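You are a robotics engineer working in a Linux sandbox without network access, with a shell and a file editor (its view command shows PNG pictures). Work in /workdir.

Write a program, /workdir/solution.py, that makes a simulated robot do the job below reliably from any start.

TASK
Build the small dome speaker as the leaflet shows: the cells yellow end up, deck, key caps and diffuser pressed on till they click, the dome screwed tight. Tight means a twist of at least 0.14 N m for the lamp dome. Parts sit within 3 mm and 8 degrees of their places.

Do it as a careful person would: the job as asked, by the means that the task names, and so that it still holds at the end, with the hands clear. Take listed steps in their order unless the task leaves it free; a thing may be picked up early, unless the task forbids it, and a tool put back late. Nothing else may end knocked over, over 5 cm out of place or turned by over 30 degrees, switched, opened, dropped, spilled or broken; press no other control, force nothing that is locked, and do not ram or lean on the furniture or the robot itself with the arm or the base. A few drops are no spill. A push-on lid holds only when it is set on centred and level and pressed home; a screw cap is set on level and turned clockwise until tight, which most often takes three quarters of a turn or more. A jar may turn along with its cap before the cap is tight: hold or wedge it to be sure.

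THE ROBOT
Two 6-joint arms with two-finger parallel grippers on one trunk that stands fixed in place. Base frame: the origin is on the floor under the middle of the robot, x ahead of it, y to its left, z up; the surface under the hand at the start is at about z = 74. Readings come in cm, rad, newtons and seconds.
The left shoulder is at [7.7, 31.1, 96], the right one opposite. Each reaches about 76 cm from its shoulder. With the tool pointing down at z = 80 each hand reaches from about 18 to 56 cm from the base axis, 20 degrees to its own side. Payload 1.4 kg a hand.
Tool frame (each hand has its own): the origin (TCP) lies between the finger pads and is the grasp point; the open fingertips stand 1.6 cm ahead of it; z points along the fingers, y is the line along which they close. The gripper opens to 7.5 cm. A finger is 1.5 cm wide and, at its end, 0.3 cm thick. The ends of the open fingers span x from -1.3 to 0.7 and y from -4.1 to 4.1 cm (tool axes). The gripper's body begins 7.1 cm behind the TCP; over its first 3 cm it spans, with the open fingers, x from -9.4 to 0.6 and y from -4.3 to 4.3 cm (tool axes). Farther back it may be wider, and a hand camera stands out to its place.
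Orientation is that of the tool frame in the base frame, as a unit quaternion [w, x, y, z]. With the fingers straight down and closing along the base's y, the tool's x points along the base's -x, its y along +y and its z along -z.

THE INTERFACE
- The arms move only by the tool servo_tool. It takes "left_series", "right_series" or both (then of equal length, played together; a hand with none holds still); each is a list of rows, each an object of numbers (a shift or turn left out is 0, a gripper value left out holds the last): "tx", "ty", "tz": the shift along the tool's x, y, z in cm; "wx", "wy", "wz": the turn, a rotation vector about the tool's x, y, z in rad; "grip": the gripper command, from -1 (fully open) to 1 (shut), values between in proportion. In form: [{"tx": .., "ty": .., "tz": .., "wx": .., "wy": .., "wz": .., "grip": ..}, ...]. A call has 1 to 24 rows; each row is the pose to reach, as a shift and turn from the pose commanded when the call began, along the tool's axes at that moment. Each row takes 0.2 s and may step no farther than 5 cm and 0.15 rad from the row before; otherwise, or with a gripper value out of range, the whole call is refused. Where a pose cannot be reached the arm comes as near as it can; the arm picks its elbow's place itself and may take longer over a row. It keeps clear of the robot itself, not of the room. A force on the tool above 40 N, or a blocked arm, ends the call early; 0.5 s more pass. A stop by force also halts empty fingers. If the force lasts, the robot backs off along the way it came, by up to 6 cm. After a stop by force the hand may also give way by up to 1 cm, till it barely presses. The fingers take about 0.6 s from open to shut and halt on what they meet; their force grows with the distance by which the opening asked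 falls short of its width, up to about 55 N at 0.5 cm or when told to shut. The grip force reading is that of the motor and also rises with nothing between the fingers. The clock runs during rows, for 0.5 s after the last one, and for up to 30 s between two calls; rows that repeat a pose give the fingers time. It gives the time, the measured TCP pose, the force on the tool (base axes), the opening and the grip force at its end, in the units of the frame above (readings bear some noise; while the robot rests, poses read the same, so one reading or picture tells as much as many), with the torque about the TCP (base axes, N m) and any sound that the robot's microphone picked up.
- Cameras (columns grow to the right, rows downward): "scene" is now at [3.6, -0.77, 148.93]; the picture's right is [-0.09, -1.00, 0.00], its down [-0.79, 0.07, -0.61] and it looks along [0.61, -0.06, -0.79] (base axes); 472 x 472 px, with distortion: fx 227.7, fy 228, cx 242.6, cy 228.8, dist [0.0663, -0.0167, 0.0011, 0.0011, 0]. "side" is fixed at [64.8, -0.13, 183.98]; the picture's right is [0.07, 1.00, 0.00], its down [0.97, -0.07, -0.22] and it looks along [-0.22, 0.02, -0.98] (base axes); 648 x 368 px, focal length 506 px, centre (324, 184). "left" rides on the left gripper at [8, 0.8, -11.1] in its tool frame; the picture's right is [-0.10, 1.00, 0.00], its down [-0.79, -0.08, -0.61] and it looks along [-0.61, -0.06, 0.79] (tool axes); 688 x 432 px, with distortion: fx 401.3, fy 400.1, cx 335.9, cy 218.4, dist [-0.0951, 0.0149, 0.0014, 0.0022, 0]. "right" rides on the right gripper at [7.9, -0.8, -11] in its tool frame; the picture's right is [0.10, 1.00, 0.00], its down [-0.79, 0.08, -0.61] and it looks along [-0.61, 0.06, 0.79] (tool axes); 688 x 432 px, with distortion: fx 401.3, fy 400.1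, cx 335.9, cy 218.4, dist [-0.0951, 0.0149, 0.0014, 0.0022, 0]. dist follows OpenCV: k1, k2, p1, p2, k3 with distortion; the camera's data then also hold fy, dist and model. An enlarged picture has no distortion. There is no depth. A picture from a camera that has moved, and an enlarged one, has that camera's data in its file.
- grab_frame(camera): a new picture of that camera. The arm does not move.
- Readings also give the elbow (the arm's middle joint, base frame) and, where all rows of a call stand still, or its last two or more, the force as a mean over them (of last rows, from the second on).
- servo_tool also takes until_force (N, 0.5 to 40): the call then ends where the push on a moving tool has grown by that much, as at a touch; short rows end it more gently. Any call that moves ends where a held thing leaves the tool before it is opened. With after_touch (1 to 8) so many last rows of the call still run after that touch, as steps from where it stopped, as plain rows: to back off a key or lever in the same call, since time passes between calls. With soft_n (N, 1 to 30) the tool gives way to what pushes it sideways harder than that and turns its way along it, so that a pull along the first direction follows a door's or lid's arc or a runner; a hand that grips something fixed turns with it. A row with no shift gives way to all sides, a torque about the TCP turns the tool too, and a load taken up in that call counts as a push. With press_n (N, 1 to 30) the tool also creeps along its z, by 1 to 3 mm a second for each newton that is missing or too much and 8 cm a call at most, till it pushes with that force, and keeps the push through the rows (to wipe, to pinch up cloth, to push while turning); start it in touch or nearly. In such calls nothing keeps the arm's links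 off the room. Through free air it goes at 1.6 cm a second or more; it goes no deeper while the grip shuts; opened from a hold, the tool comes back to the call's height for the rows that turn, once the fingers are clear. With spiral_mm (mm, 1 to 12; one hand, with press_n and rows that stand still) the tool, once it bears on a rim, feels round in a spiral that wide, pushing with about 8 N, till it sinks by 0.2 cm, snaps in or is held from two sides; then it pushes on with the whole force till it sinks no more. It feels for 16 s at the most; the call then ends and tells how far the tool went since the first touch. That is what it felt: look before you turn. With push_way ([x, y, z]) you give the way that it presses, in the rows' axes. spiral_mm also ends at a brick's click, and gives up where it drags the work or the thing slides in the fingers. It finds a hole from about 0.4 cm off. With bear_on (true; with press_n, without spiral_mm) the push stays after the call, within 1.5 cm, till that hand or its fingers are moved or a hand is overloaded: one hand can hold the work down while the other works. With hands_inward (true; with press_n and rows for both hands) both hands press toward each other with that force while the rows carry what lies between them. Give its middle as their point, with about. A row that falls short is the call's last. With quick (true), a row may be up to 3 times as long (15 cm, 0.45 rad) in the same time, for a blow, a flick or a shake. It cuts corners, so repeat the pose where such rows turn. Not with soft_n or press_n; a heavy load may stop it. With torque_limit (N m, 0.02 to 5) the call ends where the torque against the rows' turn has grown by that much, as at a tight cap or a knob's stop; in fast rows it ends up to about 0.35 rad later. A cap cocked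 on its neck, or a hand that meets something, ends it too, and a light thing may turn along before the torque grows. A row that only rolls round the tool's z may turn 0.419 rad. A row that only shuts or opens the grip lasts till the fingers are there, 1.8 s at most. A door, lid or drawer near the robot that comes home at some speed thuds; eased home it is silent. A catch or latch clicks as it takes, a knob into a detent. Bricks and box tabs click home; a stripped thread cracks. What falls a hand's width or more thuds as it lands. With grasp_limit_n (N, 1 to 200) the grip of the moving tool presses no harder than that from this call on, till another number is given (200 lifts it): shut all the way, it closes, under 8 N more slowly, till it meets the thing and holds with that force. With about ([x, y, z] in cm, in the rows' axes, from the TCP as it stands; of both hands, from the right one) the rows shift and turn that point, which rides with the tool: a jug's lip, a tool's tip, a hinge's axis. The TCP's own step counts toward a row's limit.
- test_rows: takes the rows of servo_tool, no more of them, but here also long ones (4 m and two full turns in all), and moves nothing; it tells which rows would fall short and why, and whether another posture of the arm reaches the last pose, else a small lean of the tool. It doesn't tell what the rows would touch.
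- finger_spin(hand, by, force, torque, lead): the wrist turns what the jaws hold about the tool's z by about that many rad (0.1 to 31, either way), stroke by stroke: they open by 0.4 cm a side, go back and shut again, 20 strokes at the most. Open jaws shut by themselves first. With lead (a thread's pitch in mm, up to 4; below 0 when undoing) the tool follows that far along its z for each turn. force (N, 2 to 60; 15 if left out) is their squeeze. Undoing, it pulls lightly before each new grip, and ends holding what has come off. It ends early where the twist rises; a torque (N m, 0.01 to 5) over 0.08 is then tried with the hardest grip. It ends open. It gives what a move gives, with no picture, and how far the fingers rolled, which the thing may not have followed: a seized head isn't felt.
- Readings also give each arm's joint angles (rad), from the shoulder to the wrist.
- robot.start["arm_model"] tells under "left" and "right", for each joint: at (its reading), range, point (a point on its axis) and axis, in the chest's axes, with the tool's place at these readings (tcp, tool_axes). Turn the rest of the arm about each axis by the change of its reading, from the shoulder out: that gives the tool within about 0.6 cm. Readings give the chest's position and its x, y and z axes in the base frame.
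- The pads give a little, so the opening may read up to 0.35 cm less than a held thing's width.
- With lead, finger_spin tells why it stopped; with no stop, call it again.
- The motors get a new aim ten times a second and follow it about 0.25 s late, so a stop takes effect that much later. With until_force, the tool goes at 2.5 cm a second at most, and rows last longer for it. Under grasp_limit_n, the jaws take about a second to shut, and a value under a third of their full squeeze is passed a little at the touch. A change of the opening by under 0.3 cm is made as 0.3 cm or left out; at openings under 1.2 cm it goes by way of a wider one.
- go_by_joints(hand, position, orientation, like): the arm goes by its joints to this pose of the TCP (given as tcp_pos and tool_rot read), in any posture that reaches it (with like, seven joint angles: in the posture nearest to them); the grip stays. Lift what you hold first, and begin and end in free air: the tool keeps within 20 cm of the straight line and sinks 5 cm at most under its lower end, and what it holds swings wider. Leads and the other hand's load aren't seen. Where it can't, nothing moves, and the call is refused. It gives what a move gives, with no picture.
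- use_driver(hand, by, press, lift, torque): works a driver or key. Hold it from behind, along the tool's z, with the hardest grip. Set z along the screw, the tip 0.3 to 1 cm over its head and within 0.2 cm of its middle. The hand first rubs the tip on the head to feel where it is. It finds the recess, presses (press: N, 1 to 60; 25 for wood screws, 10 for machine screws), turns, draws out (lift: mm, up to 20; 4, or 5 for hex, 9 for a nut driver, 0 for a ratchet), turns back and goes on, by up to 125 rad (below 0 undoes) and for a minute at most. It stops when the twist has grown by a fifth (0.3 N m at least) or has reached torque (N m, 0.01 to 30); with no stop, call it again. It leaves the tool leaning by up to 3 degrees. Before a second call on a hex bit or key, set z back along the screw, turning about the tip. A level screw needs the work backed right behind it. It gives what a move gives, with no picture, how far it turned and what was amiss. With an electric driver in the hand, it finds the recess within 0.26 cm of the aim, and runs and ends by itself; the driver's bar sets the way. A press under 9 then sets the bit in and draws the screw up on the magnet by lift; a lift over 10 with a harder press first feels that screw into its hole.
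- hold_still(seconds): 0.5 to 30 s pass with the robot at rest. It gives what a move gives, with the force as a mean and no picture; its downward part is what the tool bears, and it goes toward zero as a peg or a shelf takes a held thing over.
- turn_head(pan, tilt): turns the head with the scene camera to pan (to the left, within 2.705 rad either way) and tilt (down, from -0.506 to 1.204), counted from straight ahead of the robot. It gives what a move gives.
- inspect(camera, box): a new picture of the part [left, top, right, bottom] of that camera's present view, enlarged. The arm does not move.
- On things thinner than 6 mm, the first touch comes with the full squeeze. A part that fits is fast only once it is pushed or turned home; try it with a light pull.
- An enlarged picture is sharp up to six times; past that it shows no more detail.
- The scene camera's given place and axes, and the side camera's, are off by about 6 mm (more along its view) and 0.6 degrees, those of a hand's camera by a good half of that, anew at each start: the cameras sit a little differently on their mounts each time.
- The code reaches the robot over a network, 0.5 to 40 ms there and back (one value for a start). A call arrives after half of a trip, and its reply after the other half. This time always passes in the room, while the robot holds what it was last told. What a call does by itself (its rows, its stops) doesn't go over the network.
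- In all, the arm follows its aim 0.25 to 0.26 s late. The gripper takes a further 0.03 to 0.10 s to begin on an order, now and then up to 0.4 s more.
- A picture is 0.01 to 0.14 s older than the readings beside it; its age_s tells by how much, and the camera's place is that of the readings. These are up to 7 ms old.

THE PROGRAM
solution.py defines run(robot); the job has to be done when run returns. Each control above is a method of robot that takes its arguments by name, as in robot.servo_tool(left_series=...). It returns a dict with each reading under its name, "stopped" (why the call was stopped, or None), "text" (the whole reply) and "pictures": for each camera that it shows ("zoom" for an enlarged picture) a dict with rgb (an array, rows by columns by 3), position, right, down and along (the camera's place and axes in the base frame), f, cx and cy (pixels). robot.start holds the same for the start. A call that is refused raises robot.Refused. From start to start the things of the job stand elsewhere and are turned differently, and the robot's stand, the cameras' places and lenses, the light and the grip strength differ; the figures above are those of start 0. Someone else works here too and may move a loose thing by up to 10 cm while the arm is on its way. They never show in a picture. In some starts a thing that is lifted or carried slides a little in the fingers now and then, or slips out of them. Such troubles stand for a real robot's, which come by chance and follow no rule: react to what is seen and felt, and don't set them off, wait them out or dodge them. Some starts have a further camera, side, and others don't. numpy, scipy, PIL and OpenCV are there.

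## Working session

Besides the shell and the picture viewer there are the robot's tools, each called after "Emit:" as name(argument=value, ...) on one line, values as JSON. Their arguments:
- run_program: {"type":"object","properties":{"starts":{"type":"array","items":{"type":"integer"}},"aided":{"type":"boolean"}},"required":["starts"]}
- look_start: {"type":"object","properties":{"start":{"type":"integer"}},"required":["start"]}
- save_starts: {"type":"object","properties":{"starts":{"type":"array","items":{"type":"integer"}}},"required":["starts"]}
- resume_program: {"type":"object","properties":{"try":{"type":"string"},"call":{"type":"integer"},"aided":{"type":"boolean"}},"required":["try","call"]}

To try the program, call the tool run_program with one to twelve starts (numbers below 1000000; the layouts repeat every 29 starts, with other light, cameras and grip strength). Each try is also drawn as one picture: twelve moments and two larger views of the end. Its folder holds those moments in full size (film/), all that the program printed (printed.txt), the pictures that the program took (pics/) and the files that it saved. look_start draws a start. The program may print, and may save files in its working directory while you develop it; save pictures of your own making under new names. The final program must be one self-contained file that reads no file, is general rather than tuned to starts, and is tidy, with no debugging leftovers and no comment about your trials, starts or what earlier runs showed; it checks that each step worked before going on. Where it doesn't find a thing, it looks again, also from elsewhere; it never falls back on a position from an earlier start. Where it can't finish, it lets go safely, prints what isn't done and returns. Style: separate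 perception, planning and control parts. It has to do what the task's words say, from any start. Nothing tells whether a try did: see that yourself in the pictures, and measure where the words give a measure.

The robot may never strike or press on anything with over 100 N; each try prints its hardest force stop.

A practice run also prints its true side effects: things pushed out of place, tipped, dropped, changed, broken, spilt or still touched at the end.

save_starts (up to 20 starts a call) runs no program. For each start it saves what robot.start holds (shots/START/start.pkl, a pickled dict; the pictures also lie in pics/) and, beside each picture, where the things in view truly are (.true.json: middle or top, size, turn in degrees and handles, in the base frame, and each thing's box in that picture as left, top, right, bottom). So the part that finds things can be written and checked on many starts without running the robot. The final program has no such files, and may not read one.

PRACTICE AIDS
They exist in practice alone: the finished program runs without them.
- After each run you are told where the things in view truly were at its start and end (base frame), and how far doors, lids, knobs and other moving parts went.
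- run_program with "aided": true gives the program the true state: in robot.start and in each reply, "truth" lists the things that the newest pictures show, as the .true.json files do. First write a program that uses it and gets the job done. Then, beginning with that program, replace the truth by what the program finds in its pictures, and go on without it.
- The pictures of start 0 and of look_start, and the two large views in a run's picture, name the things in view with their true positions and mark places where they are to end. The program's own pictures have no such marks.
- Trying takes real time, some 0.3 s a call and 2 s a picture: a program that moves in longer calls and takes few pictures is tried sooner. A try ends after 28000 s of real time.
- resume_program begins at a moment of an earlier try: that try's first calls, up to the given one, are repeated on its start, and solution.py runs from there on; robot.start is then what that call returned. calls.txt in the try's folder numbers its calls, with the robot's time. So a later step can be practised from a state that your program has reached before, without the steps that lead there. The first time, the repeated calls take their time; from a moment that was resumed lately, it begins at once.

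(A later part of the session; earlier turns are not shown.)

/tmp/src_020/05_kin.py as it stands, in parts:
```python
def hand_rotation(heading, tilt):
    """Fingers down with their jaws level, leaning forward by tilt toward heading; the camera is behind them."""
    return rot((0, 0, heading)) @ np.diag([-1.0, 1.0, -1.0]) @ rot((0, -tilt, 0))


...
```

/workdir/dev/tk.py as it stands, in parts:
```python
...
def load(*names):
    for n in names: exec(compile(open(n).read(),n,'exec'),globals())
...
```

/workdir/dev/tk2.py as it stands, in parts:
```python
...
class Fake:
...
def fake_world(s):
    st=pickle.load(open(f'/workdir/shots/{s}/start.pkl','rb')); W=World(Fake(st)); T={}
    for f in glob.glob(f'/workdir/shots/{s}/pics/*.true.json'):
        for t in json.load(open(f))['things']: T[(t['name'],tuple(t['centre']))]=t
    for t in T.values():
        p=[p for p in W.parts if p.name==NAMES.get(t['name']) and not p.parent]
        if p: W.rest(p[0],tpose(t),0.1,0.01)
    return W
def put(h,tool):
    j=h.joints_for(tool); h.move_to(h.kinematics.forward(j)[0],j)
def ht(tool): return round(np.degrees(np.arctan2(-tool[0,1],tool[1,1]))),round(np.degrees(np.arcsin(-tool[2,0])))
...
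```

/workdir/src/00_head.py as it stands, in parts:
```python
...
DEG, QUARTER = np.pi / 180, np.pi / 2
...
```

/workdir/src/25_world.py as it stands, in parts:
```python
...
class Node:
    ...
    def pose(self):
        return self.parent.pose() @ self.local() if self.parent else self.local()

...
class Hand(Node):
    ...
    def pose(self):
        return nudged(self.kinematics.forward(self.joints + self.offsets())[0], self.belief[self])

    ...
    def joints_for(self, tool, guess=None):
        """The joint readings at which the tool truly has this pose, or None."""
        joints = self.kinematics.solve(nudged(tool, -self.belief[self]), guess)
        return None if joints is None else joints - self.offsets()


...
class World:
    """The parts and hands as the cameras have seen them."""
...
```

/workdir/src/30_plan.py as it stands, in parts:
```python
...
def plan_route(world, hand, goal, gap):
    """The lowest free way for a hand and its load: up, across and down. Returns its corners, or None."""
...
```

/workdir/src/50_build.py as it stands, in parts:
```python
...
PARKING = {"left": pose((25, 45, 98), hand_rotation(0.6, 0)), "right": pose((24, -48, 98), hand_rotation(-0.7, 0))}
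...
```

View /tmp/m.png

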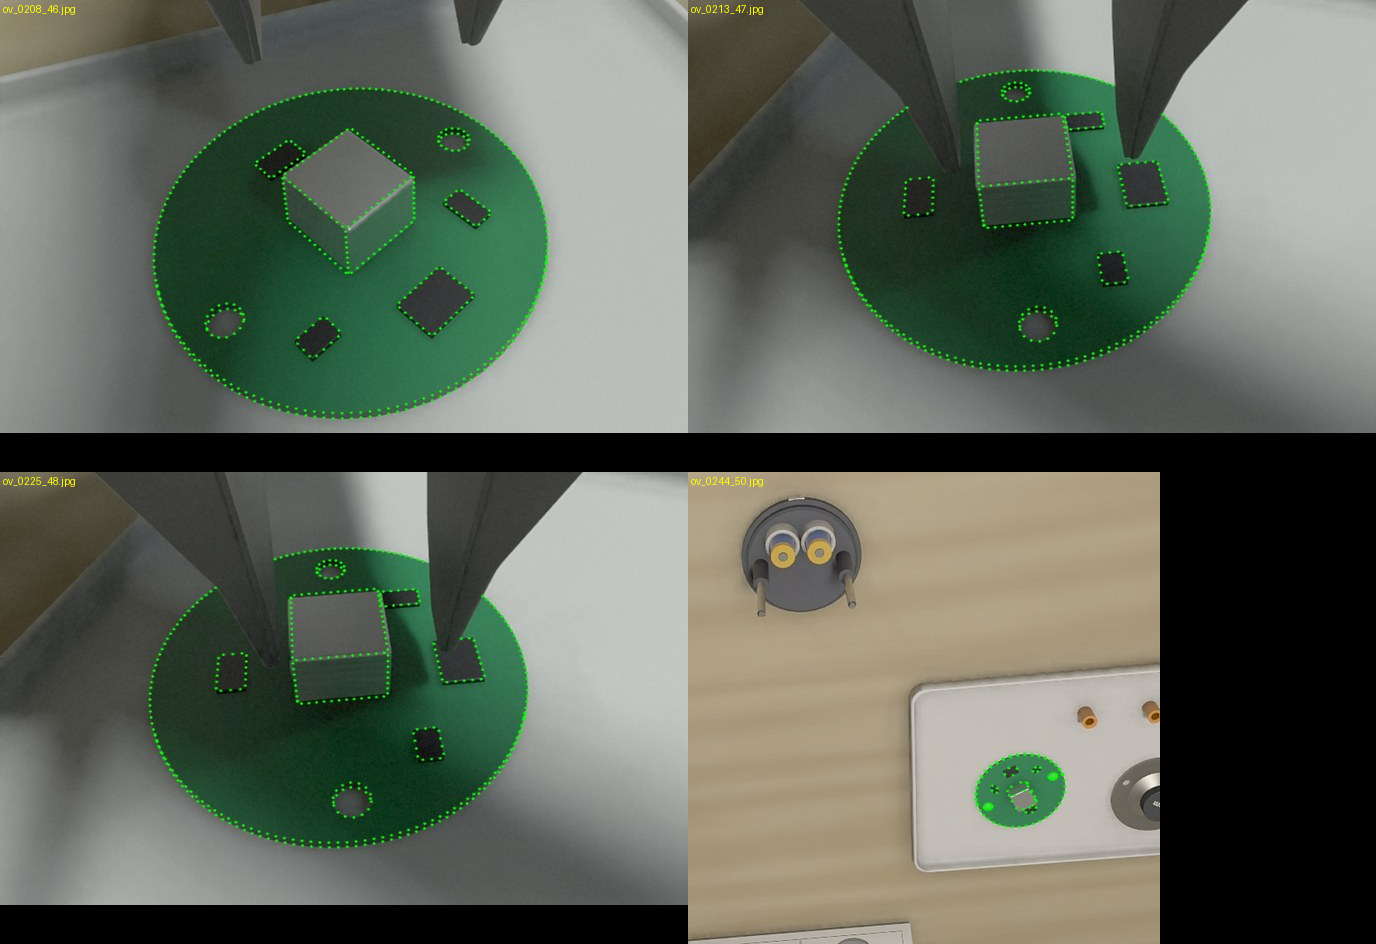

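```bash
cd /workdir; cat > dev/elbow.py <<'EOF'
exec(open('/workdir/dev/tk2.py').read())
import re
W=fake_world(0); print(W.hands['left'].kinematics.limits.T)
rows=[]
for d in sorted(glob.glob(sys.argv[1])):
    st={}
    for l in open(d+'/steps.txt'):
        m=re.match(r'(\d+) (\w) (\d+) read \[(.*?)\] lag \[(.*?)\] \[(.*?)\] F \[(.*?)\]',l)
        if m: st[int(m.group(1))]=(m.group(2),int(m.group(3)),*[np.array(m.group(i).split(),float) for i in (4,5,6,7)])
    tr=None
    for l in open(d+'/log.txt'):
        m=re.match(r'\[(\d+) .*travel (\w) \[(.*?)\] h(\S+) t(\S+)',l)
        if m: tr=int(m.group(1)),m.group(2),np.array(m.group(3).split(),float),float(m.group(4)),float(m.group(5))
        m=re.match(r'\[(\d+) .*(clamp gap|TROUBLE)',l)
        m2=re.match(r'.*STEP \w+ (.*)',l)
        if m2: name=m2.group(1)
        if m and tr:
            c=int(m.group(1)); h=W.hands['left' if tr[1]=='l' else 'right']
            ss=[st[k] for k in range(tr[0]+1,c) if k in st and st[k][0]==tr[1]]
            if len(ss)>3:
                j=h.joints_for(pose(ss[0][2],hand_rotation(tr[3]*DEG,tr[4]*DEG)))
                if j is not None: rows.append((j[2],max(np.linalg.norm(s[3][:2]) for s in ss),max(abs(s[3][2]) for s in ss),max(abs(s[5][:2]).max() for s in ss),len(ss),tr[4],d[-12:],name))
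            tr=None
a=np.array([r[:6] for r in rows])
for lo,hi in zip((0,.4,.5,.6,.7,.8,1,1.3,1.7),(.4,.5,.6,.7,.8,1,1.3,1.7,3)):
    k=(a[:,0]>=lo)&(a[:,0]<hi)
    if k.any(): print('elbow %.1f-%.1f n %3d'%(lo,hi,k.sum()),'lagxy',np.percentile(a[k,1],[50,90,100]),'lagz',np.percentile(a[k,2],[50,90,100]),'F',np.percentile(a[k,3],[50,90,100]),'calls',np.percentile(a[k,4],[50,100]),'tilt',np.percentile(a[k,5],[50,100]))
for r in sorted(rows)[:14]: print(np.array(r[:6]),r[6:])
EOF
python3 dev/elbow.py 'runs/0[12][47]_start*'
```

```text
[[-2.58 -1.54  0.03 -1.54  0.03 -2.06]
 [ 3.02  2.06  3.05  1.54  3.11  2.06]]
elbow 0.0-0.4 n   1 lagxy [0.22 0.22 0.22] lagz [0.53 0.53 0.53] F [9.2 9.2 9.2] calls [10. 10.] tilt [4. 4.]
elbow 0.4-0.5 n   1 lagxy [0.19 0.19 0.19] lagz [0.67 0.67 0.67] F [7.8 7.8 7.8] calls [11. 11.] tilt [20. 20.]
elbow 0.5-0.6 n   7 lagxy [0.21 0.31 0.32] lagz [0.39 0.46 0.51] F [ 9.9 10.8 10.8] calls [10. 12.] tilt [12. 24.]
elbow 0.6-0.7 n  16 lagxy [0.26 0.29 0.36] lagz [0.39 0.55 0.66] F [ 8.4  9.4 10.5] calls [10. 14.] tilt [14. 20.]
elbow 0.7-0.8 n  19 lagxy [0.23 0.39 0.4 ] lagz [0.41 0.52 0.58] F [ 8.8   9.62 10.2 ] calls [11. 14.] tilt [ 8. 28.]
elbow 0.8-1.0 n  58 lagxy [0.26 0.36 0.46] lagz [0.34 0.48 0.59] F [7.9  8.93 9.6 ] calls [10. 16.] tilt [ 4. 32.]
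elbow 1.0-1.3 n  66 lagxy [0.24 0.33 0.46] lagz [0.29 0.46 0.61] F [ 6.1   7.75 10.  ] calls [10. 14.] tilt [ 4. 20.]
elbow 1.3-1.7 n 221 lagxy [0.22 0.3  0.43] lagz [0.36 0.52 0.63] F [4.1 5.6 7.3] calls [11. 19.] tilt [ 4. 16.]
elbow 1.7-3.0 n   9 lagxy [0.24 0.27 0.3 ] lagz [0.21 0.36 0.41] F [3.2  5.24 5.8 ] calls [11. 12.] tilt [8. 8.]
[ 0.27  0.22  0.53  9.2  10.    4.  ] ('/017_start19', 'board')
[ 0.48  0.19  0.67  7.8  11.   20.  ] ('/017_start30', 'foot')
[ 0.54  0.22  0.42  8.1  12.   16.  ] ('/024_start33', 'grille')
[ 0.54  0.21  0.4  10.8   9.   12.  ] ('/024_start44', 'deck')
[ 0.54  0.2   0.24  6.5   9.   12.  ] ('/017_start17', 'deck')
[ 0.56  0.15  0.29  9.9   9.   -0.  ] ('/024_start36', 'driver')
[ 0.57  0.3   0.39 10.8  12.   -0.  ] ('/017_start19', 'driver')
[ 0.58  0.16  0.23  8.6  12.   24.  ] ('/024_start37', 'foot')
[ 0.58  0.32  0.51 10.6  10.   12.  ] ('/017_start15', 'deck')
[ 0.62  0.25  0.11  8.8   8.   -0.  ] ('/024_start43', 'driver')
[ 0.63  0.14  0.25  8.1   9.   -0.  ] ('/017_start14', 'driver')
[ 0.64  0.26  0.18  9.7   8.   12.  ] ('/024_start33', 'board')
[ 0.65  0.26  0.62  7.5  10.   16.  ] ('/017_start30', 'grille')
[ 0.65  0.19  0.3   5.8  10.   16.  ] ('/017_start15', 'foot')
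```

Emit:
save_starts(starts=[38,40,45,46,47,48,58,59,60,61,62,63,64,65,66,67,68,69,70,71])

```text
shots/38: start.pkl, pics/000_scene.true.json, pics/000_right.true.json, pics/000_left.true.json, pics/000_side.true.json
shots/40: start.pkl, pics/000_scene.true.json, pics/000_right.true.json, pics/000_left.true.json, pics/000_side.true.json
shots/45: start.pkl, pics/000_scene.true.json, pics/000_right.true.json, pics/000_left.true.json, pics/000_side.true.json
shots/46: start.pkl, pics/000_scene.true.json, pics/000_right.true.json, pics/000_left.true.json, pics/000_side.true.json
shots/47: start.pkl, pics/000_scene.true.json, pics/000_right.true.json, pics/000_left.true.json, pics/000_side.true.json
shots/48: start.pkl, pics/000_scene.true.json, pics/000_right.true.json, pics/000_left.true.json, pics/000_side.true.json
shots/58: start.pkl, pics/000_scene.true.json, pics/000_right.true.json, pics/000_left.true.json, pics/000_side.true.json
shots/59: start.pkl, pics/000_scene.true.json, pics/000_right.true.json, pics/000_left.true.json, pics/000_side.true.json
shots/60: start.pkl, pics/000_scene.true.json, pics/000_right.true.json, pics/000_left.true.json, pics/000_side.true.json
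shots/61: start.pkl, pics/000_scene.true.json, pics/000_right.true.json, pics/000_left.true.json, pics/000_side.true.json
shots/62: start.pkl, pics/000_scene.true.json, pics/000_right.true.json, pics/000_left.true.json, pics/000_side.true.json
shots/63: start.pkl, pics/000_scene.true.json, pics/000_right.true.json, pics/000_left.true.json, pics/000_side.true.json
shots/64: start.pkl, pics/000_scene.true.json, pics/000_right.true.json, pics/000_left.true.json, pics/000_side.true.json
shots/65: start.pkl, pics/000_scene.true.json, pics/000_right.true.json, pics/000_left.true.json, pics/000_side.true.json
shots/66: start.pkl, pics/000_scene.true.json, pics/000_right.true.json, pics/000_left.true.json, pics/000_side.true.json
shots/67: start.pkl, pics/000_scene.true.json, pics/000_right.true.json, pics/000_left.true.json, pics/000_side.true.json
shots/68: start.pkl, pics/000_scene.true.json, pics/000_right.true.json, pics/000_left.true.json, pics/000_side.true.json
shots/69: start.pkl, pics/000_scene.true.json, pics/000_right.true.json, pics/000_left.true.json, pics/000_side.true.json
shots/70: start.pkl, pics/000_scene.true.json, pics/000_right.true.json, pics/000_left.true.json, pics/000_side.true.json
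shots/71: start.pkl, pics/000_scene.true.json, pics/000_right.true.json, pics/000_left.true.json, pics/000_side.true.json
```

```bash
cd /workdir; cat > dev/park.py <<'EOF'
exec(open('/workdir/dev/tk2.py').read())
for d in sorted(os.listdir('/workdir/shots'),key=int):
    st=pickle.load(open(f'/workdir/shots/{d}/start.pkl','rb')); W=World(Fake(st)); out=[]
    for side,h in W.hands.items():
        r=plan_route(W,h,PARKING[side],h.gap)
        sp=np.minimum(h.joints-h.kinematics.limits[:,0],h.kinematics.limits[:,1]-h.joints)
        out.append('%s %s %s spare %.3f j%d %s'%(side[0],h.reading[:3,3].round(0),ht(h.reading),sp.min(),sp.argmin(),'ok' if r else 'NONE'))
        if r: put(h,PARKING[side])
    print(d,*out)
W=fake_world(40); h=W.hands['left']
for p in ((59.02,18.15,78.52),(59.5,17.75,78.5),(59.85,17.93,77.42)): print(p,h.joints_for(pose(p,hand_rotation(-64*DEG,12*DEG))),h.joints_for(pose(p,hand_rotation(-64*DEG,14*DEG))))
EOF
python3 dev/park.py
```

```text
0 l [27. 46. 96.] (0, 0) spare 0.290 j3 ok r [ 31. -12.  96.] (0, 0) spare 0.251 j3 ok
1 l [29. 43. 96.] (0, 0) spare 0.279 j3 ok r [ 34. -25.  97.] (0, 0) spare 0.257 j3 ok
2 l [30. 41. 96.] (0, 0) spare 0.290 j3 ok r [ 35. -26.  96.] (0, 0) spare 0.256 j3 ok
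3 l [27. 45. 96.] (0, 0) spare 0.287 j3 ok r [ 34. -19.  96.] (0, 0) spare 0.245 j3 ok
4 l [30. 39. 96.] (0, 0) spare 0.280 j3 ok r [ 34. -32.  96.] (0, 0) spare 0.263 j3 ok
5 l [26. 47. 97.] (0, 0) spare 0.276 j3 ok r [ 31. -12. 100.] (0, 0) spare 0.100 j3 ok
6 l [30. 41. 96.] (0, 0) spare 0.295 j3 ok r [ 22. -51. 100.] (0, 0) spare 0.133 j3 ok
7 l [26. 46. 96.] (0, 0) spare 0.288 j3 ok r [ 26. -46. 101.] (0, 0) spare 0.099 j3 ok
8 l [ 30.  14. 101.] (0, 0) spare 0.081 j3 ok r [ 26. -46.  96.] (0, 0) spare 0.284 j3 ok
9 l [27. 46. 96.] (0, 0) spare 0.289 j3 ok r [ 30. -15. 101.] (0, 0) spare 0.087 j3 ok
10 l [28. 43. 96.] (0, 0) spare 0.291 j3 ok r [ 33. -21.  96.] (0, 0) spare 0.257 j3 ok
11 l [28. 44. 96.] (0, 0) spare 0.283 j3 ok r [ 24. -49.  96.] (0, 0) spare 0.284 j3 ok
12 l [ 26.  47. 102.] (0, 0) spare 0.055 j3 ok r [ 26. -46.  99.] (0, 0) spare 0.189 j3 ok
13 l [32. 11. 97.] (0, 0) spare 0.231 j3 ok r [ 24. -49.  96.] (0, 0) spare 0.280 j3 ok
14 l [32.  9. 96.] (0, 0) spare 0.213 j3 ok r [ 34. -26.  96.] (0, -1) spare 0.243 j3 ok
15 l [27. 45. 96.] (0, 0) spare 0.289 j3 ok r [ 25. -48.  99.] (0, 0) spare 0.193 j3 ok
16 l [32.  9. 96.] (0, 0) spare 0.210 j3 ok r [ 24. -49.  96.] (0, 0) spare 0.290 j3 ok
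17 l [ 28.  44. 100.] (0, 0) spare 0.146 j3 ok r [ 24. -48. 102.] (0, 0) spare 0.062 j3 ok
18 l [29. 42. 96.] (0, 0) spare 0.290 j3 ok r [ 23. -50.  96.] (0, 0) spare 0.291 j3 ok
19 l [28. 43. 96.] (0, 0) spare 0.288 j3 ok r [ 33. -22.  99.] (0, 0) spare 0.158 j3 ok
38 l [27. 46. 96.] (0, 0) spare 0.288 j3 ok r [ 30. -15. 103.] (0, -1) spare -0.005 j3 NONE
40 l [28. 44. 96.] (0, 0) spare 0.278 j3 ok r [ 24. -49.  96.] (0, 0) spare 0.283 j3 ok
45 l [28. 43. 96.] (0, 0) spare 0.281 j3 ok r [ 24. -49.  96.] (0, 0) spare 0.291 j3 ok
46 l [31. 12. 96.] (0, 0) spare 0.243 j3 ok r [ 34. -20.  96.] (0, 0) spare 0.244 j3 ok
47 l [29. 43. 96.] (0, 0) spare 0.285 j3 ok r [ 32. -23. 102.] (0, 0) spare 0.057 j3 ok
48 l [32.  9. 97.] (0, 0) spare 0.205 j3 ok r [ 23. -49.  99.] (0, 0) spare 0.204 j3 ok
58 l [27. 46. 96.] (0, 0) spare 0.286 j3 ok r [ 26. -47.  96.] (0, 0) spare 0.287 j3 ok
59 l [29. 43. 96.] (0, 0) spare 0.285 j3 ok r [ 36. -28.  96.] (0, 0) spare 0.246 j3 ok
60 l [30. 41. 96.] (0, 0) spare 0.289 j3 ok r [ 36. -24.  96.] (0, 0) spare 0.248 j3 ok
61 l [32.  9. 96.] (0, 0) spare 0.204 j3 ok r [ 35. -19.  96.] (0, 0) spare 0.240 j3 ok
62 l [30. 39. 96.] (0, 0) spare 0.280 j3 ok r [ 31. -24.  96.] (0, 0) spare 0.278 j3 ok
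63 l [34. 19. 97.] (0, -1) spare 0.221 j3 ok r [ 27. -45. 101.] (0, 0) spare 0.110 j3 ok
64 l [30. 41. 96.] (0, 0) spare 0.288 j3 ok r [ 22. -51. 101.] (0, 0) spare 0.098 j3 ok
65 l [ 31.  13. 102.] (0, 0) spare 0.059 j3 ok r [ 30. -15.  99.] (0, 0) spare 0.170 j3 ok
66 l [ 26.  46. 100.] (0, 0) spare 0.149 j3 ok r [ 27. -46.  96.] (0, 0) spare 0.288 j3 ok
67 l [27. 46. 96.] (0, 0) spare 0.287 j3 ok r [ 36. -21.  96.] (0, -1) spare 0.208 j3 ok
68 l [32. 10. 97.] (0, 0) spare 0.219 j3 ok r [ 24. -49. 100.] (0, 0) spare 0.144 j3 ok
69 l [28. 44. 99.] (0, 0) spare 0.195 j3 ok r [ 35. -19.  96.] (0, 0) spare 0.239 j3 ok
70 l [26. 47. 96.] (0, 0) spare 0.287 j3 ok r [ 31. -12.  99.] (0, 0) spare 0.122 j3 ok
71 l [28. 43. 98.] (0, 0) spare 0.206 j3 ok r [ 24. -49. 100.] (0, 0) spare 0.144 j3 ok
(59.02, 18.15, 78.52) None None
(59.5, 17.75, 78.5) None None
(59.85, 17.93, 77.42) None None
```

```bash
cd /workdir; ls; wc -l src/*; cat src/05_kin* src/30_plan*
```

```text
__pycache__
dev
mk.sh
pics
runs
shots
solution.py
src
start0
   115 src/00_head.py
    52 src/05_kin.py
   211 src/10_shape.py
    90 src/15_parts.py
    69 src/16_specs.py
   184 src/20_view.py
   189 src/22_fit.py
   447 src/25_world.py
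   313 src/30_plan.py
   179 src/40_control.py
   368 src/50_build.py
  2217 total


def hand_rotation(heading, tilt):
    """Fingers down with their jaws level, leaning forward by tilt toward heading; the camera is behind them."""
    return rot((0, 0, heading)) @ np.diag([-1.0, 1.0, -1.0]) @ rot((0, -tilt, 0))


class Kinematics:
    """The six joints of one arm, from the model that the robot gives."""

    JOINTS = [0, 1, 3, 4, 5, 6]

    def __init__(self, start, side):
        model = start["arm_model"][side]
        chest = pose(start["chest position"], np.transpose(start["chest axes"]))
        self.zero = np.array(model["at"], float)[self.JOINTS]
        self.limits = np.array(model["range"], float)[self.JOINTS]
        self.points = apply(chest, model["point"])[self.JOINTS]
        self.axes = unit(np.array(model["axis"]) @ chest[:3, :3].T)[self.JOINTS]
        tool = chest @ pose(model["tcp"], np.transpose(model["tool_axes"]))
        self.tool = pose(tool[:3, 3], Rotation.from_matrix(tool[:3, :3]).as_matrix())
        self.base = self.points[0, :2]

    def forward(self, joints):
        """The tool's pose, its Jacobian (base axes) and the places of the joints."""
        turn, shift, axes, points = np.eye(3), np.zeros(3), np.empty((6, 3)), np.empty((6, 3))
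        for i, angle in enumerate(joints - self.zero):
            axes[i], points[i] = turn @ self.axes[i], turn @ self.points[i] + shift
            turn = turn @ rot(self.axes[i] * angle)
            shift = points[i] - turn @ self.points[i]
        tool = pose(shift, turn) @ self.tool
        return tool, np.vstack([np.cross(axes, tool[:3, 3] - points).T, axes.T]), points

    def bearing(self, position):
        return float(np.arctan2(position[1] - self.base[1], position[0] - self.base[0]))

    def solve(self, target, joints=None):
        """Joint angles for a tool pose, elbow up, or None. They may lie outside the limits."""
        if joints is None:
            swing = self.axes[0, 2] * (self.bearing(target[:3, 3]) - self.bearing(self.tool[:3, 3]))
            joints = np.array([self.zero[0] + swing, 0.6, 1.2, 1.1, 1.57, 0.0])
            joints[5] = difference(self.forward(joints)[0], target)[5] * (self.axes[5] @ self.tool[:3, 2])
        scale = np.array([1, 1, 1, 20, 20, 20.0])
        for _ in range(25):
            tool, jacobian, _ = self.forward(joints)
            miss = scale * np.r_[target[:3, 3] - tool[:3, 3], rotvec(target[:3, :3] @ tool[:3, :3].T)]
            if miss @ miss < 1e-6:
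                return np.r_[joints[:5], wrap(joints[5])]
            jacobian = jacobian * scale[:, None]
            step = np.linalg.solve(jacobian.T @ jacobian + 0.3 * np.eye(6), jacobian.T @ miss)
            joints = joints + step * min(1.0, 0.5 / np.abs(step).max())
        return None


# ======================================================================
# Planning
# ======================================================================

FAR_EDGE = 73.0     # the hands stay short of the leaflet and of what stands behind the trays
TRAYS = 33.0        # ahead of this the gripper's body keeps over the rims of the trays
PLATE = 17.0, 87.5  # the front and the top of the plate that the arms stand on
SAG = 1.2           # how far below its way a moving hand may hang
STRAY = 15.0        # the radius that is kept clear around the place from which the speaker has gone
TAKE_SPARE, LEAVE_SPARE = 0.6, 0.35     # between each open jaw and the part


@lru_cache(maxsize=64)
def hand_balls(gap):
    """The gripper, its wrist and its camera as balls (x, y, z, radius) in the tool's frame."""
    balls = []
    for z in (1.55, 1.2, 0.8, 0.3, -0.3, -1.1, -1.9, -2.7, -3.5, -4.3, -5.0, -6.0, -6.9):
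        front, inner, outer = (np.interp(-z, -FINGER[:, 0], FINGER[:, i]) for i in (1, 2, 3))
        for x in np.linspace(front, FINGER_BACK, 2 + int((FINGER_BACK - front) / 0.5)):
            balls += [(x, side * (gap / 2 + y), z, 0.0) for side in (-1, 1)
                      for y in np.linspace(max(inner, 0), outer, 2 + int((outer - inner) / 1.2))]
    balls += [(x, y, -8.4, 1.6) for x in np.linspace(-8.4, -0.4, 6) for y in np.linspace(-3.6, 3.6, 6)]
    balls += [(-4.4, 0, z, 4.2) for z in (-12, -16, -20, -24)]
    balls += [(4 * np.cos(a) - 4.4, 4 * np.sin(a), -16.6, 3.3) for a in np.arange(0, 360, 45) * DEG]
    balls += [(8.6, y, -12.2, 3.0) for y in (-0.8, 0.8)] + [(3.5, 0, -13, 2.0)]
    return np.array(balls)


def part_balls(part):
    """Points on the rims of a part, in its own frame."""
    balls = []
    for x, y, _, radius, bottom, top in part.design.solids:
        angles = np.linspace(0, 2 * np.pi, 6 + int(6 * radius), endpoint=False)
        for z in np.linspace(bottom, top, 2 + int((top - bottom) / 2)):
            balls += [(x + radius * np.cos(a), y + radius * np.sin(a), z, 0.0) for a in angles]
    return np.array(balls)


def moved_balls(frame, balls):
    return np.c_[apply(frame, balls[:, :3]), balls[:, 3]]


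class Room:
    """The free space around one hand."""

    def __init__(self, world, hand, without=None):
        things = [(part.pose(), part.design.solids) for part in world.known(but=[without]) if part.parent is not hand]
        if world.foot.done and not world.foot.is_known():
            things.append((world.table.pose() @ world.foot.local(), [(0, 0, 0, STRAY, 0, world.speaker().shape.height)]))
        self.things = [(place, inverse(place), np.array(solids, float).T) for place, solids in things]
        self.table = world.level()
        other, = (each for each in world.hands.values() if each is not hand)
        elbow, wrist = other.kinematics.forward(other.joints)[2][2:4]
        gripper = hand_balls(other.gap)
        gripper = np.r_[gripper[gripper[:, 3] > 0], gripper[gripper[:, 3] == 0][::12] + (0, 0, 0, 0.7)]
        self.other_arm = np.r_[moved_balls(other.pose(), gripper), np.c_[np.linspace(elbow, wrist, 7), np.full(7, 5.0)]]

    def clearance(self, balls, floor):
        """How far some balls keep from everything, a plane at floor over the table included."""
        points, radii = balls[:, :3], balls[:, 3]
        floors = np.where((radii > 0) & (points[:, 0] > TRAYS), TRAY_RIM + 1, floor)
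        least = (points[:, 2] - 1.3 * radii - floors).min() - self.table
        low, high = points[:, :2].min(0), points[:, :2].max(0)
        for place, back, (x, y, inner, outer, bottom, top) in self.things:
            if np.maximum(low - place[:2, 3], place[:2, 3] - high).max() < outer.max() + 6:
                local = apply(back, points)
                ring = np.hypot(local[:, :1] - x, local[:, 1:2] - y)
                side = np.maximum(np.where(inner > 0, inner - ring, -np.inf), ring - outer)
                over = np.maximum(bottom - local[:, 2:], local[:, 2:] - top)
                distance = np.hypot(np.maximum(side, 0), np.maximum(over, 0)) + np.minimum(np.maximum(side, over), 0)
                least = min(least, (distance.min(1) - radii).min())
        coarse = np.r_[balls[radii > 0], balls[::10]]
        apart = cdist(coarse[:, :3], self.other_arm[:, :3]) - coarse[:, 3:] - self.other_arm[:, 3]
        off_plate = np.hypot(*np.maximum(points[:, ::2] - PLATE, 0).T) - radii
        return min(least, apart.min() - 2.0, off_plate.min(), FAR_EDGE - (points[:, 0] + radii).max())


def is_folded(hand, tool):
    """Whether the hand's camera would come close to its own shoulder."""
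    return np.hypot(*(apply(tool, (8.6, 0, -12.2))[:2] - hand.kinematics.base)) < 10.0


def strain(hand, tool):
    """A cost for the arm's posture at a pose of its tool; infinite where it cannot get there."""
    joints = hand.joints_for(tool)
    if joints is None:
        return np.inf
    spare = np.minimum(joints - hand.kinematics.limits[:, 0], hand.kinematics.limits[:, 1] - joints)
    spare[2] -= 0.25
    if spare.min() < 0.04 or is_folded(hand, tool):
        return np.inf
    return float((np.maximum(0, 1 - spare / 0.4) ** 2).sum() * 2 + 0.12 * joints[5] ** 2 + (joints[4] - np.pi / 2) ** 2)


def grip_pose(design, heading, tilt, side):
    """The tool's pose in a standing part's frame when it holds the part."""
    rotation = hand_rotation(heading, tilt)
    spot = {"foot": (side * POST_X, 0, 0), "grille": 4.55 * side * rotation[:, 1]}.get(design.name, (0, 0, 0))
    pad = FINGERTIP + (0.5 * np.sin(tilt) - 0.1, 0, 0)
    height = design.grip_height + max((FINGER_BACK - pad[0]) * np.sin(tilt), 0)
    return pose(np.array(spot) + (0, 0, height) - rotation @ pad, rotation)


def standing_grips(design):
    """The grips on a standing part, each with a cost."""
    sides = (-1, 1) if design.name in ("foot", "grille") else (1,)
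    headings, tilts = np.arange(0, 360, 90 if design.name == "board" else 10) * DEG, np.arange(0, 45, 4) * DEG
    return [(grip_pose(design, heading, tilt, side), 6 * (tilt - 0.07) ** 2)
            for side, heading, tilt in product(sides, headings, tilts)]


def fallen_grips(part, quarters, tilts):
    """Grips on the middle of a fallen part, each with a cost: across it at even quarter turns, else on its ends."""
    place, half = part.pose(), min(part.shape.radius, part.shape.height / 2)
    grips = []
    for quarter, tilt in product(quarters, np.array(tilts) * DEG):
        rotation = hand_rotation(heading_of(place) + quarter * QUARTER, tilt)
        past = np.clip((half - 0.25 - FINGER_BACK * abs(np.sin(tilt))) / np.cos(tilt), 0, 0.7)
        grip = inverse(place) @ pose(part.middle() - rotation @ (FINGERTIP - (0, 0, past)), rotation)
        if part.width(grip) < FULL_GAP - 2 * TAKE_SPARE:
            # What has rolled against a rim leaves room for the fingers only at its ends.
            grips.append((grip, 2 * tilt ** 2 + (quarter % 2 == 0)))
    return grips


def opening(width, spare):
    return float(np.clip(width + 2 * spare, 1.4, FULL_GAP))


@dataclass
class Transfer:
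    """How a part gets to a goal: the tool's pose on the part, and the part's pose in the end."""

    grip: np.ndarray
    goal: np.ndarray


def plan_transfer(world, hand, part, goals, grips=None):
    """The best way for a hand to take a part and set it at a goal, or None. Goals and grips come with costs."""
    start, headroom, known = part.pose(), world.headroom(part), {}
    taking, leaving = (Room(world, hand), TAKE_SPARE), (Room(world, hand, without=part), LEAVE_SPARE)

    def cost_at(tool, width, lift, room, spare):
        key = spare, width, (tool.round(2) + 0.0).tobytes()
        if key not in known:
            known[key] = strain(hand, tool)
            if np.isfinite(known[key]):
                clearance = room.clearance(moved_balls(tool, hand_balls(opening(width, spare))), 0.0)
                known[key] += 4 * max(0.0, 1 - clearance / 0.6) ** 2 if clearance > 0.1 else np.inf
            if np.isfinite(known[key]):
                known[key] += 0.3 * strain(hand, shifted(tool, (0, 0, lift + 3.0)))
        return known[key]

    takes = []
    for grip, cost in grips or standing_grips(part.design):
        tool = start @ grip
        alike = np.cos(heading_of(tool) - np.array(part.misses))
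        cost += 3 * (abs(alike) > 0.85).sum() + (alike > 0.85).sum() + 30 * tool[2, 1] ** 2
        takes.append((cost + cost_at(tool, part.width(grip), part.depth(tool), *taking), grip))
    best, least = None, np.inf
    for take_cost, grip in sorted(takes, key=lambda take: take[0])[:60]:
        for goal, goal_cost in goals:
            if take_cost + goal_cost < least:
                cost = take_cost + goal_cost + cost_at(goal @ grip, part.width(grip), headroom, *leaving)
                if cost < least:
                    best, least = Transfer(grip, goal), cost
    return best


def has_room(world, part, spot):
    return all(np.hypot(*(other.middle() - spot)[:2]) > other.shape.radius + part.shape.radius + 4
               for other in world.known(but=[part]))


def sites(world):
    """Goals for the foot, where both hands reach it well and its cups face the robot."""
    spot = min(product((32, 29), (0, -4, 4, -8, 8), [world.level()]),
               key=lambda each: (not has_room(world, world.foot, each), np.hypot(each[0] - 32, each[1])))
    return [(upright(*spot, (turn - 80) * DEG), (turn / 40) ** 2) for turn in range(-170, 181, 10)]


def seats(world, part):
    """Goals for a part on the speaker."""
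    turns = (0,) if part.design.keyed else range(0, 360, 10)
    return [(world.seat(part) @ upright(0, 0, 0, turn * DEG), 0.0) for turn in turns]


def free_spots(world, hand, part, lean):
    """Goals on the bare table between the robot and the trays, where a part has room.

    A part that does not stand yet points square to the arm, since the hand tilts best that way.
    """
    side = np.sign(hand.kinematics.base[1])
    spots = [(x, side * y, world.level()) for x in (29, 26) for y in (20, 26, 14, 32)]
    spots = [spot for spot in spots if has_room(world, part, spot)][:3]
    return [(part.shape.resting(spot, hand.kinematics.bearing(spot) + turn, lean),
             rank + 5 * abs(np.cos(turn)) * (lean > 1)) for rank, spot in enumerate(spots)
            for turn in np.arange(0, 360, 30) * DEG]


def plan_clearing(world, hand, part):
    """How a hand takes a fallen part from above and lays it on a free spot, or None."""
    grips = fallen_grips(part, range(4), range(-10, 31, 5))
    return plan_transfer(world, hand, part, free_spots(world, hand, part, part.lean), grips)


def plan_righting(world, hand, part):
    """How a hand tips a fallen part a quarter turn toward standing, or so far that it drops the rest; or None."""
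    tipping = np.arctan2(2 * part.shape.radius, part.shape.height)
    goals = [(goal, cost + 5 * share) for share in (0, 0.2, 0.4, 0.6)
             for goal, cost in free_spots(world, hand, part, part.lean - QUARTER + share * tipping)]
    grips = fallen_grips(part, (0, 2), (*range(-39, -24, 3), *range(27, 49, 3)))
    return plan_transfer(world, hand, part, goals, grips)


def plan_spot(world, hand, part):
    """Where a hand can set down the part that it holds in the way that it has rested, or None."""
    room, balls = Room(world, hand), hand_balls(opening(part.width(), LEAVE_SPARE))
    grip, goals = inverse(part.local()), free_spots(world, hand, part, part.lean)
    for place, _ in sorted(goals, key=lambda goal: goal[1] + strain(hand, goal[0] @ grip)):
        if room.clearance(moved_balls(place @ grip, balls), 0.0) > -0.2:
            return place
    return None


def plan_stroke(world, hand, part):
    """The upright grip from which a hand can turn a part farthest clockwise, and that angle."""
    room, balls, step = Room(world, hand, without=part), hand_balls(FULL_GAP), 5 * DEG
    best, free = (None, 0.0), 0
    for heading in np.arange(-2 * np.pi, 2 * np.pi, step):
        grip = grip_pose(part.design, heading, 0.0, 1)
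        tool = part.pose() @ grip
        is_free = strain(hand, tool) < 1.2 and room.clearance(moved_balls(tool, balls), 0.0) > 0.3
        free = free + 1 if is_free else 0
        if (free - 1) * step > best[1]:
            best = grip, (free - 1) * step
    return best


def view_pose(point, rotation, distance, angle=22 * DEG):
    """A pose of the tool from which its camera sees a point clear of the fingers."""
    return pose(point - rotation @ (8 - distance * np.sin(angle), 0, distance * np.cos(angle) - 11), rotation)


def plan_view(world, hand, point, distance, turn, tilt):
    """A free pose from which a hand's camera sees a point, or None.

    The hand is tilted by about tilt, and turned by about turn from the way that its arm points.
    """
    room, balls, heading = Room(world, hand), hand_balls(FULL_GAP), hand.kinematics.bearing(point) + turn
    options = [(abs(swing) / 20 + abs(lean) / 10 + back / 4, swing, lean, back) for swing in range(-120, 121, 20)
               for lean in (-20, -10, 0, 10, 20, 30) for back in (0, 3, 6, 10)]
    for _, swing, lean, back in sorted(options):
        tool = view_pose(point, hand_rotation(heading + swing * DEG, tilt + lean * DEG), distance + back)
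        if strain(hand, tool) < 4 and room.clearance(moved_balls(tool, balls), TRAY_RIM) > 2:
            return tool
    return None


def interpolate(hand, start, goal, stride):
    """Tool poses and joint readings on an arc about the arm's base; None if out of reach."""
    first, last = hand.joints_for(start), hand.joints_for(goal)
    if first is None or last is None:
        return None
    length = max(np.linalg.norm((goal - start)[:3, 3]), 32 * np.linalg.norm(difference(start, goal)[3:]),
                 28 * np.abs(last - first).max())
    path, base, limits = [], hand.kinematics.base, hand.kinematics.limits
    ends = np.array([(np.hypot(*(end[:2, 3] - base)), hand.kinematics.bearing(end[:3, 3]), end[2, 3])
                     for end in (start, goal)])
    for share in np.linspace(0, 1, 2 + int(length / stride))[1:]:
        blend = first + share * (last - first) + hand.offsets()
        radius, bearing, z = ends[0] + share * (ends[1] - ends[0])
        tool = pose((base[0] + radius * np.cos(bearing), base[1] + radius * np.sin(bearing), z),
                    hand.kinematics.forward(blend)[0][:3, :3])
        joints = hand.joints_for(tool, blend)
        if joints is None or (joints < limits[:, 0]).any() or (joints > limits[:, 1]).any():
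            return None
        path.append((tool, joints))
    return path


def plan_route(world, hand, goal, gap):
    """The lowest free way for a hand and its load: up, across and down. Returns its corners, or None."""
    start, room = hand.pose(), Room(world, hand)
    load = world.held_by(hand)
    balls = np.concatenate([hand_balls(hand.gap), hand_balls(gap)[::3]]
                           + ([moved_balls(load.local(), part_balls(load))] if load else []))

    def clearance(tool, sag=0.0):
        return room.clearance(moved_balls(shifted(tool, (0, 0, -sag)), balls), TRAY_RIM - 0.5)

    def is_free(first, last, margin, sag=0.0):
        path = interpolate(hand, first, last, 1.2)
        return path is not None and all(clearance(tool, sag) >= margin for tool, _ in path[::2] + path[1::2])

    def corners_over(end, sag):
        margin, inward = min(1.0, clearance(end) - 0.2), np.r_[unit(hand.kinematics.base - end[:2, 3]), 0]
        for height in (0, 1.5, 3, 5, 7.5, 10, 13, 17):
            for pull in (0, 3, 6):
                corner = shifted(end, pull * inward + (0, 0, height))
                if np.isfinite(strain(hand, corner)) or not height + pull:
                    if clearance(corner, sag) >= 1.0 and is_free(end, corner, margin):
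                        yield height + pull, corner
                    break

    for sag in (SAG, SAG / 2):
        pairs = [(a + b, up, down) for (a, up), (b, down) in product(corners_over(start, sag), corners_over(goal, sag))]
        for _, up, down in sorted(pairs, key=lambda pair: pair[0]):
            if is_free(up, down, 1.0, sag):
                return [up, down, goal]
    return None
```

```bash
cd /workdir; cat src/40_control*; cat mk.sh; cat dev/park.py
```

```text
# ======================================================================
# Control
# ======================================================================

class Trouble(Exception):
    """A step has not worked."""


class Arm:
    """Moves one soft arm. The poses given to it are true poses of its tool."""

    ROW = ("tx", "ty", "tz", "wx", "wy", "wz")
    STIFFNESS = 100.0 * np.array([70, 70, 66, 12, 10, 10])      # N cm for a rad of each joint
    FRICTION_LAG = 0.35                                         # how far the tool trails its command

    def __init__(self, world, side):
        self.world, self.hand = world, world.hands[side]
        self.command = self.hand.reading
        self.heard = ""

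    def play(self, commands, grip=None, **options):
        """Runs through some commanded poses; tells whether the arm went to the end."""
        poses, last = [], self.command
        for command in commands:
            step = difference(last, command)
            count = 1 + int(max(np.linalg.norm(step[:3]) / 4.5, np.linalg.norm(step[3:]) / 0.12))
            poses += [nudged(last, step * (i + 1) / count) for i in range(count)]
            last = command
        for first in range(0, len(poses), 16):
            batch = poses[first:first + 16]
            rows = [dict(zip(self.ROW, difference(self.command, each).tolist())) for each in batch]
            if grip is not None:
                rows = [row | {"grip": grip} for row in rows]
            try:
                reply = self.world.robot.servo_tool(**{self.hand.side + "_series": rows}, **options)
            except self.world.robot.Refused as refusal:
                raise Trouble(f"a move was refused: {refusal}") from refusal
            self.world.take(reply)
            self.heard += reply["text"]
            cut_short = reply["stopped"] or "out of reach" in reply["text"] or "leant on" in reply["text"]
            self.command = self.hand.reading if cut_short else batch[-1]
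            if cut_short:
                return False
        return True

    # ---- the gripper

    def set_gap(self, gap):
        self.play([self.command], grip=float(np.clip(1 - 2 * gap / FULL_GAP, -1, 1)))

    def clamp(self, force):
        self.play([self.command], grip=1.0, grasp_limit_n=force)

    # ---- free motion

    def travel(self, goal, gap=None):
        """Goes to a pose around whatever is in the way, and sets the jaws to a gap."""
        corners = plan_route(self.world, self.hand, goal, gap or self.hand.gap)
        if corners is None:
            raise Trouble(f"the {self.hand.side} hand has no free way")
        start = self.hand.pose()
        for corner, stride in zip(corners, (2.0, 3.0, 1.5)):
            if np.abs(corner - start).max() > 1e-6:
                path = interpolate(self.hand, start, corner, stride)
                commands = [self.hand.kinematics.forward(joints)[0] for _, joints in path]
                if not self.play(commands):
                    raise Trouble(f"the {self.hand.side} hand was stopped on its way")
                self.command = nudged(self.command, 0.4 * difference(self.command, self.hand.reading))
            if gap and abs(gap - self.hand.gap) > 0.25:
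                self.set_gap(gap)
            start = corner
        self.come_to_rest()

    def come_to_rest(self):
        """Waits till the arm stands still, since a picture is a little older than its readings."""
        for _ in range(4):
            before = self.hand.joints
            self.play([self.command])
            if np.abs(self.hand.joints - before).max() < 0.003:
                break

    def move_toward(self, tool, rows=1):
        """Moves the command by as much as the tool lies from a pose."""
        joints = self.hand.joints_for(tool, self.hand.joints)
        if joints is None:
            raise Trouble(f"the {self.hand.side} hand cannot reach")
        self._move_command(self.hand.kinematics.forward(joints)[0], rows)

    def _move_command(self, wanted, rows):
        reading = self.hand.reading
        goal = pose(self.command[:3, 3] + (wanted - reading)[:3, 3],
                    wanted[:3, :3] @ reading[:3, :3].T @ self.command[:3, :3])
        step = difference(self.command, goal)
        if not self.play([nudged(self.command, step * (i + 1) / rows) for i in range(rows)]):
            raise Trouble(f"the {self.hand.side} hand was stopped")

    def rise(self, height):
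        """Goes straight up, slowly."""
        self.move_toward(shifted(self.hand.pose(), (0, 0, height + 2 * self.FRICTION_LAG)), 2 + int(height / 0.8))

    # ---- motion close to things

    def steer(self, goal, point):
        """Brings a point of the tool right over where it lies at the goal, without going down."""
        for _ in range(5):
            miss = apply(goal, point) - apply(self.hand.pose(), point)
            if np.hypot(*miss[:2]) < 0.15 and np.linalg.norm(difference(self.hand.pose(), goal)[3:]) < 1.5 * DEG:
                break
            self.move_toward(shifted(goal, (0, 0, -miss[2])), 1 + int(np.hypot(*miss[:2])))

    def lower(self, goal, point, height, step=0.25, gain=0.6):
        """Steers a point of the tool down to a height over where it lies at the goal.

        Ends early where something holds the tool up. Returns the height that is left over the goal.
        """
        lost, allowance = 0.0, 0.7 + 2 * self.FRICTION_LAG
        while True:
            now = self.hand.pose()
            spot = apply(now, point)
            miss = apply(goal, point) - spot
            left = -miss[2] - height
            if left < 0.06 or lost > allowance and (self.hand.reading - self.command)[2, 3] > 0.8:
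                return -miss[2]
            drop = float(np.clip(left, 0.12, max(step, 0.4 * left) if lost < 0.3 else step))
            turn = rot(gain * rotvec(goal[:3, :3] @ now[:3, :3].T))
            self.move_toward(pose(spot + (*gain * miss[:2], -drop), turn @ now[:3, :3]) @ pose(-point),
                             1 + int(drop / 0.5))
            sunk = spot[2] - apply(self.hand.pose(), point)[2]
            lost = max(0.0, lost + drop - sunk)
            if sunk > 0.6 * drop and allowance > 0.7:
                lost, allowance = 0.0, 0.7

    def _bearing(self, joints, point, force):
        """The command that makes a point of the tool push straight down while the joints stay as they are."""
        tool, jacobian, _ = self.hand.kinematics.forward(joints + self.hand.offsets())
        push = np.array([0, 0, -force])
        yielding = jacobian.T @ np.r_[push, np.cross(tool[:3, :3] @ point, push)] / self.STIFFNESS
        return self.hand.kinematics.forward(joints + yielding)[0]

    def ease(self):
        """Takes the push off whatever the tool bears on."""
        sunk = self.hand.reading[2, 3] - self.command[2, 3]
        self.play([nudged(self.command, share * difference(self.command, self.hand.reading))
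                   for share in np.linspace(0, 1, 2 + int(max(sunk, 0) / 1.5))[1:]])

    def press(self, point, forces, done):
        """Pushes a point of the tool straight down with growing force till done() says so."""
        joints, trim = self.hand.joints, inverse(self.hand.reading) @ self.command
        for force in forces:
            if done():
                break
            step = difference(self.command, self._bearing(joints, point, force) @ trim)
            if not self.play([nudged(self.command, share * step) for share in (0.5, 1, 1)]):
                break
        self.ease()
        return done()

    def twist(self, axis, sweep, push, torque):
        """Turns the tool clockwise about the vertical through a point, pushing down, till it meets a torque.

        Returns the torque that it met at the end.
        """
        tool = self.hand.pose()
        point = apply(inverse(tool), axis)

        def go_through(*angles):
            joints = [self.hand.joints_for(turned_about(tool, axis, -each), self.hand.joints) for each in angles]
            return all(each is not None for each in joints) and self.play([self._bearing(each, point, push)
                                                                           for each in joints])

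        angle, felt, moving = 0.0, [0.0] * 3, go_through(0, 0, 0)
        while moving and angle < sweep and np.mean(felt) < torque:
            step = min(float(np.clip(0.7 * (torque - felt[-1]), 0.03, 0.2)), 0.03 + angle, 0.01 + sweep - angle)
            moving = go_through(angle + step / 2, angle + step)
            angle, felt = angle + step, felt[1:] + [self.hand.torque[2]]
        self.ease()
        return float(np.mean(felt))
#!/bin/bash
cd /workdir; cat src/*.py "$@" > solution.py; python3 -m py_compile solution.py && wc -l solution.py
exec(open('/workdir/dev/tk2.py').read())
for d in sorted(os.listdir('/workdir/shots'),key=int):
    st=pickle.load(open(f'/workdir/shots/{d}/start.pkl','rb')); W=World(Fake(st)); out=[]
    for side,h in W.hands.items():
        r=plan_route(W,h,PARKING[side],h.gap)
        sp=np.minimum(h.joints-h.kinematics.limits[:,0],h.kinematics.limits[:,1]-h.joints)
        out.append('%s %s %s spare %.3f j%d %s'%(side[0],h.reading[:3,3].round(0),ht(h.reading),sp.min(),sp.argmin(),'ok' if r else 'NONE'))
        if r: put(h,PARKING[side])
    print(d,*out)
W=fake_world(40); h=W.hands['left']
for p in ((59.02,18.15,78.52),(59.5,17.75,78.5),(59.85,17.93,77.42)): print(p,h.joints_for(pose(p,hand_rotation(-64*DEG,12*DEG))),h.joints_for(pose(p,hand_rotation(-64*DEG,14*DEG))))
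```

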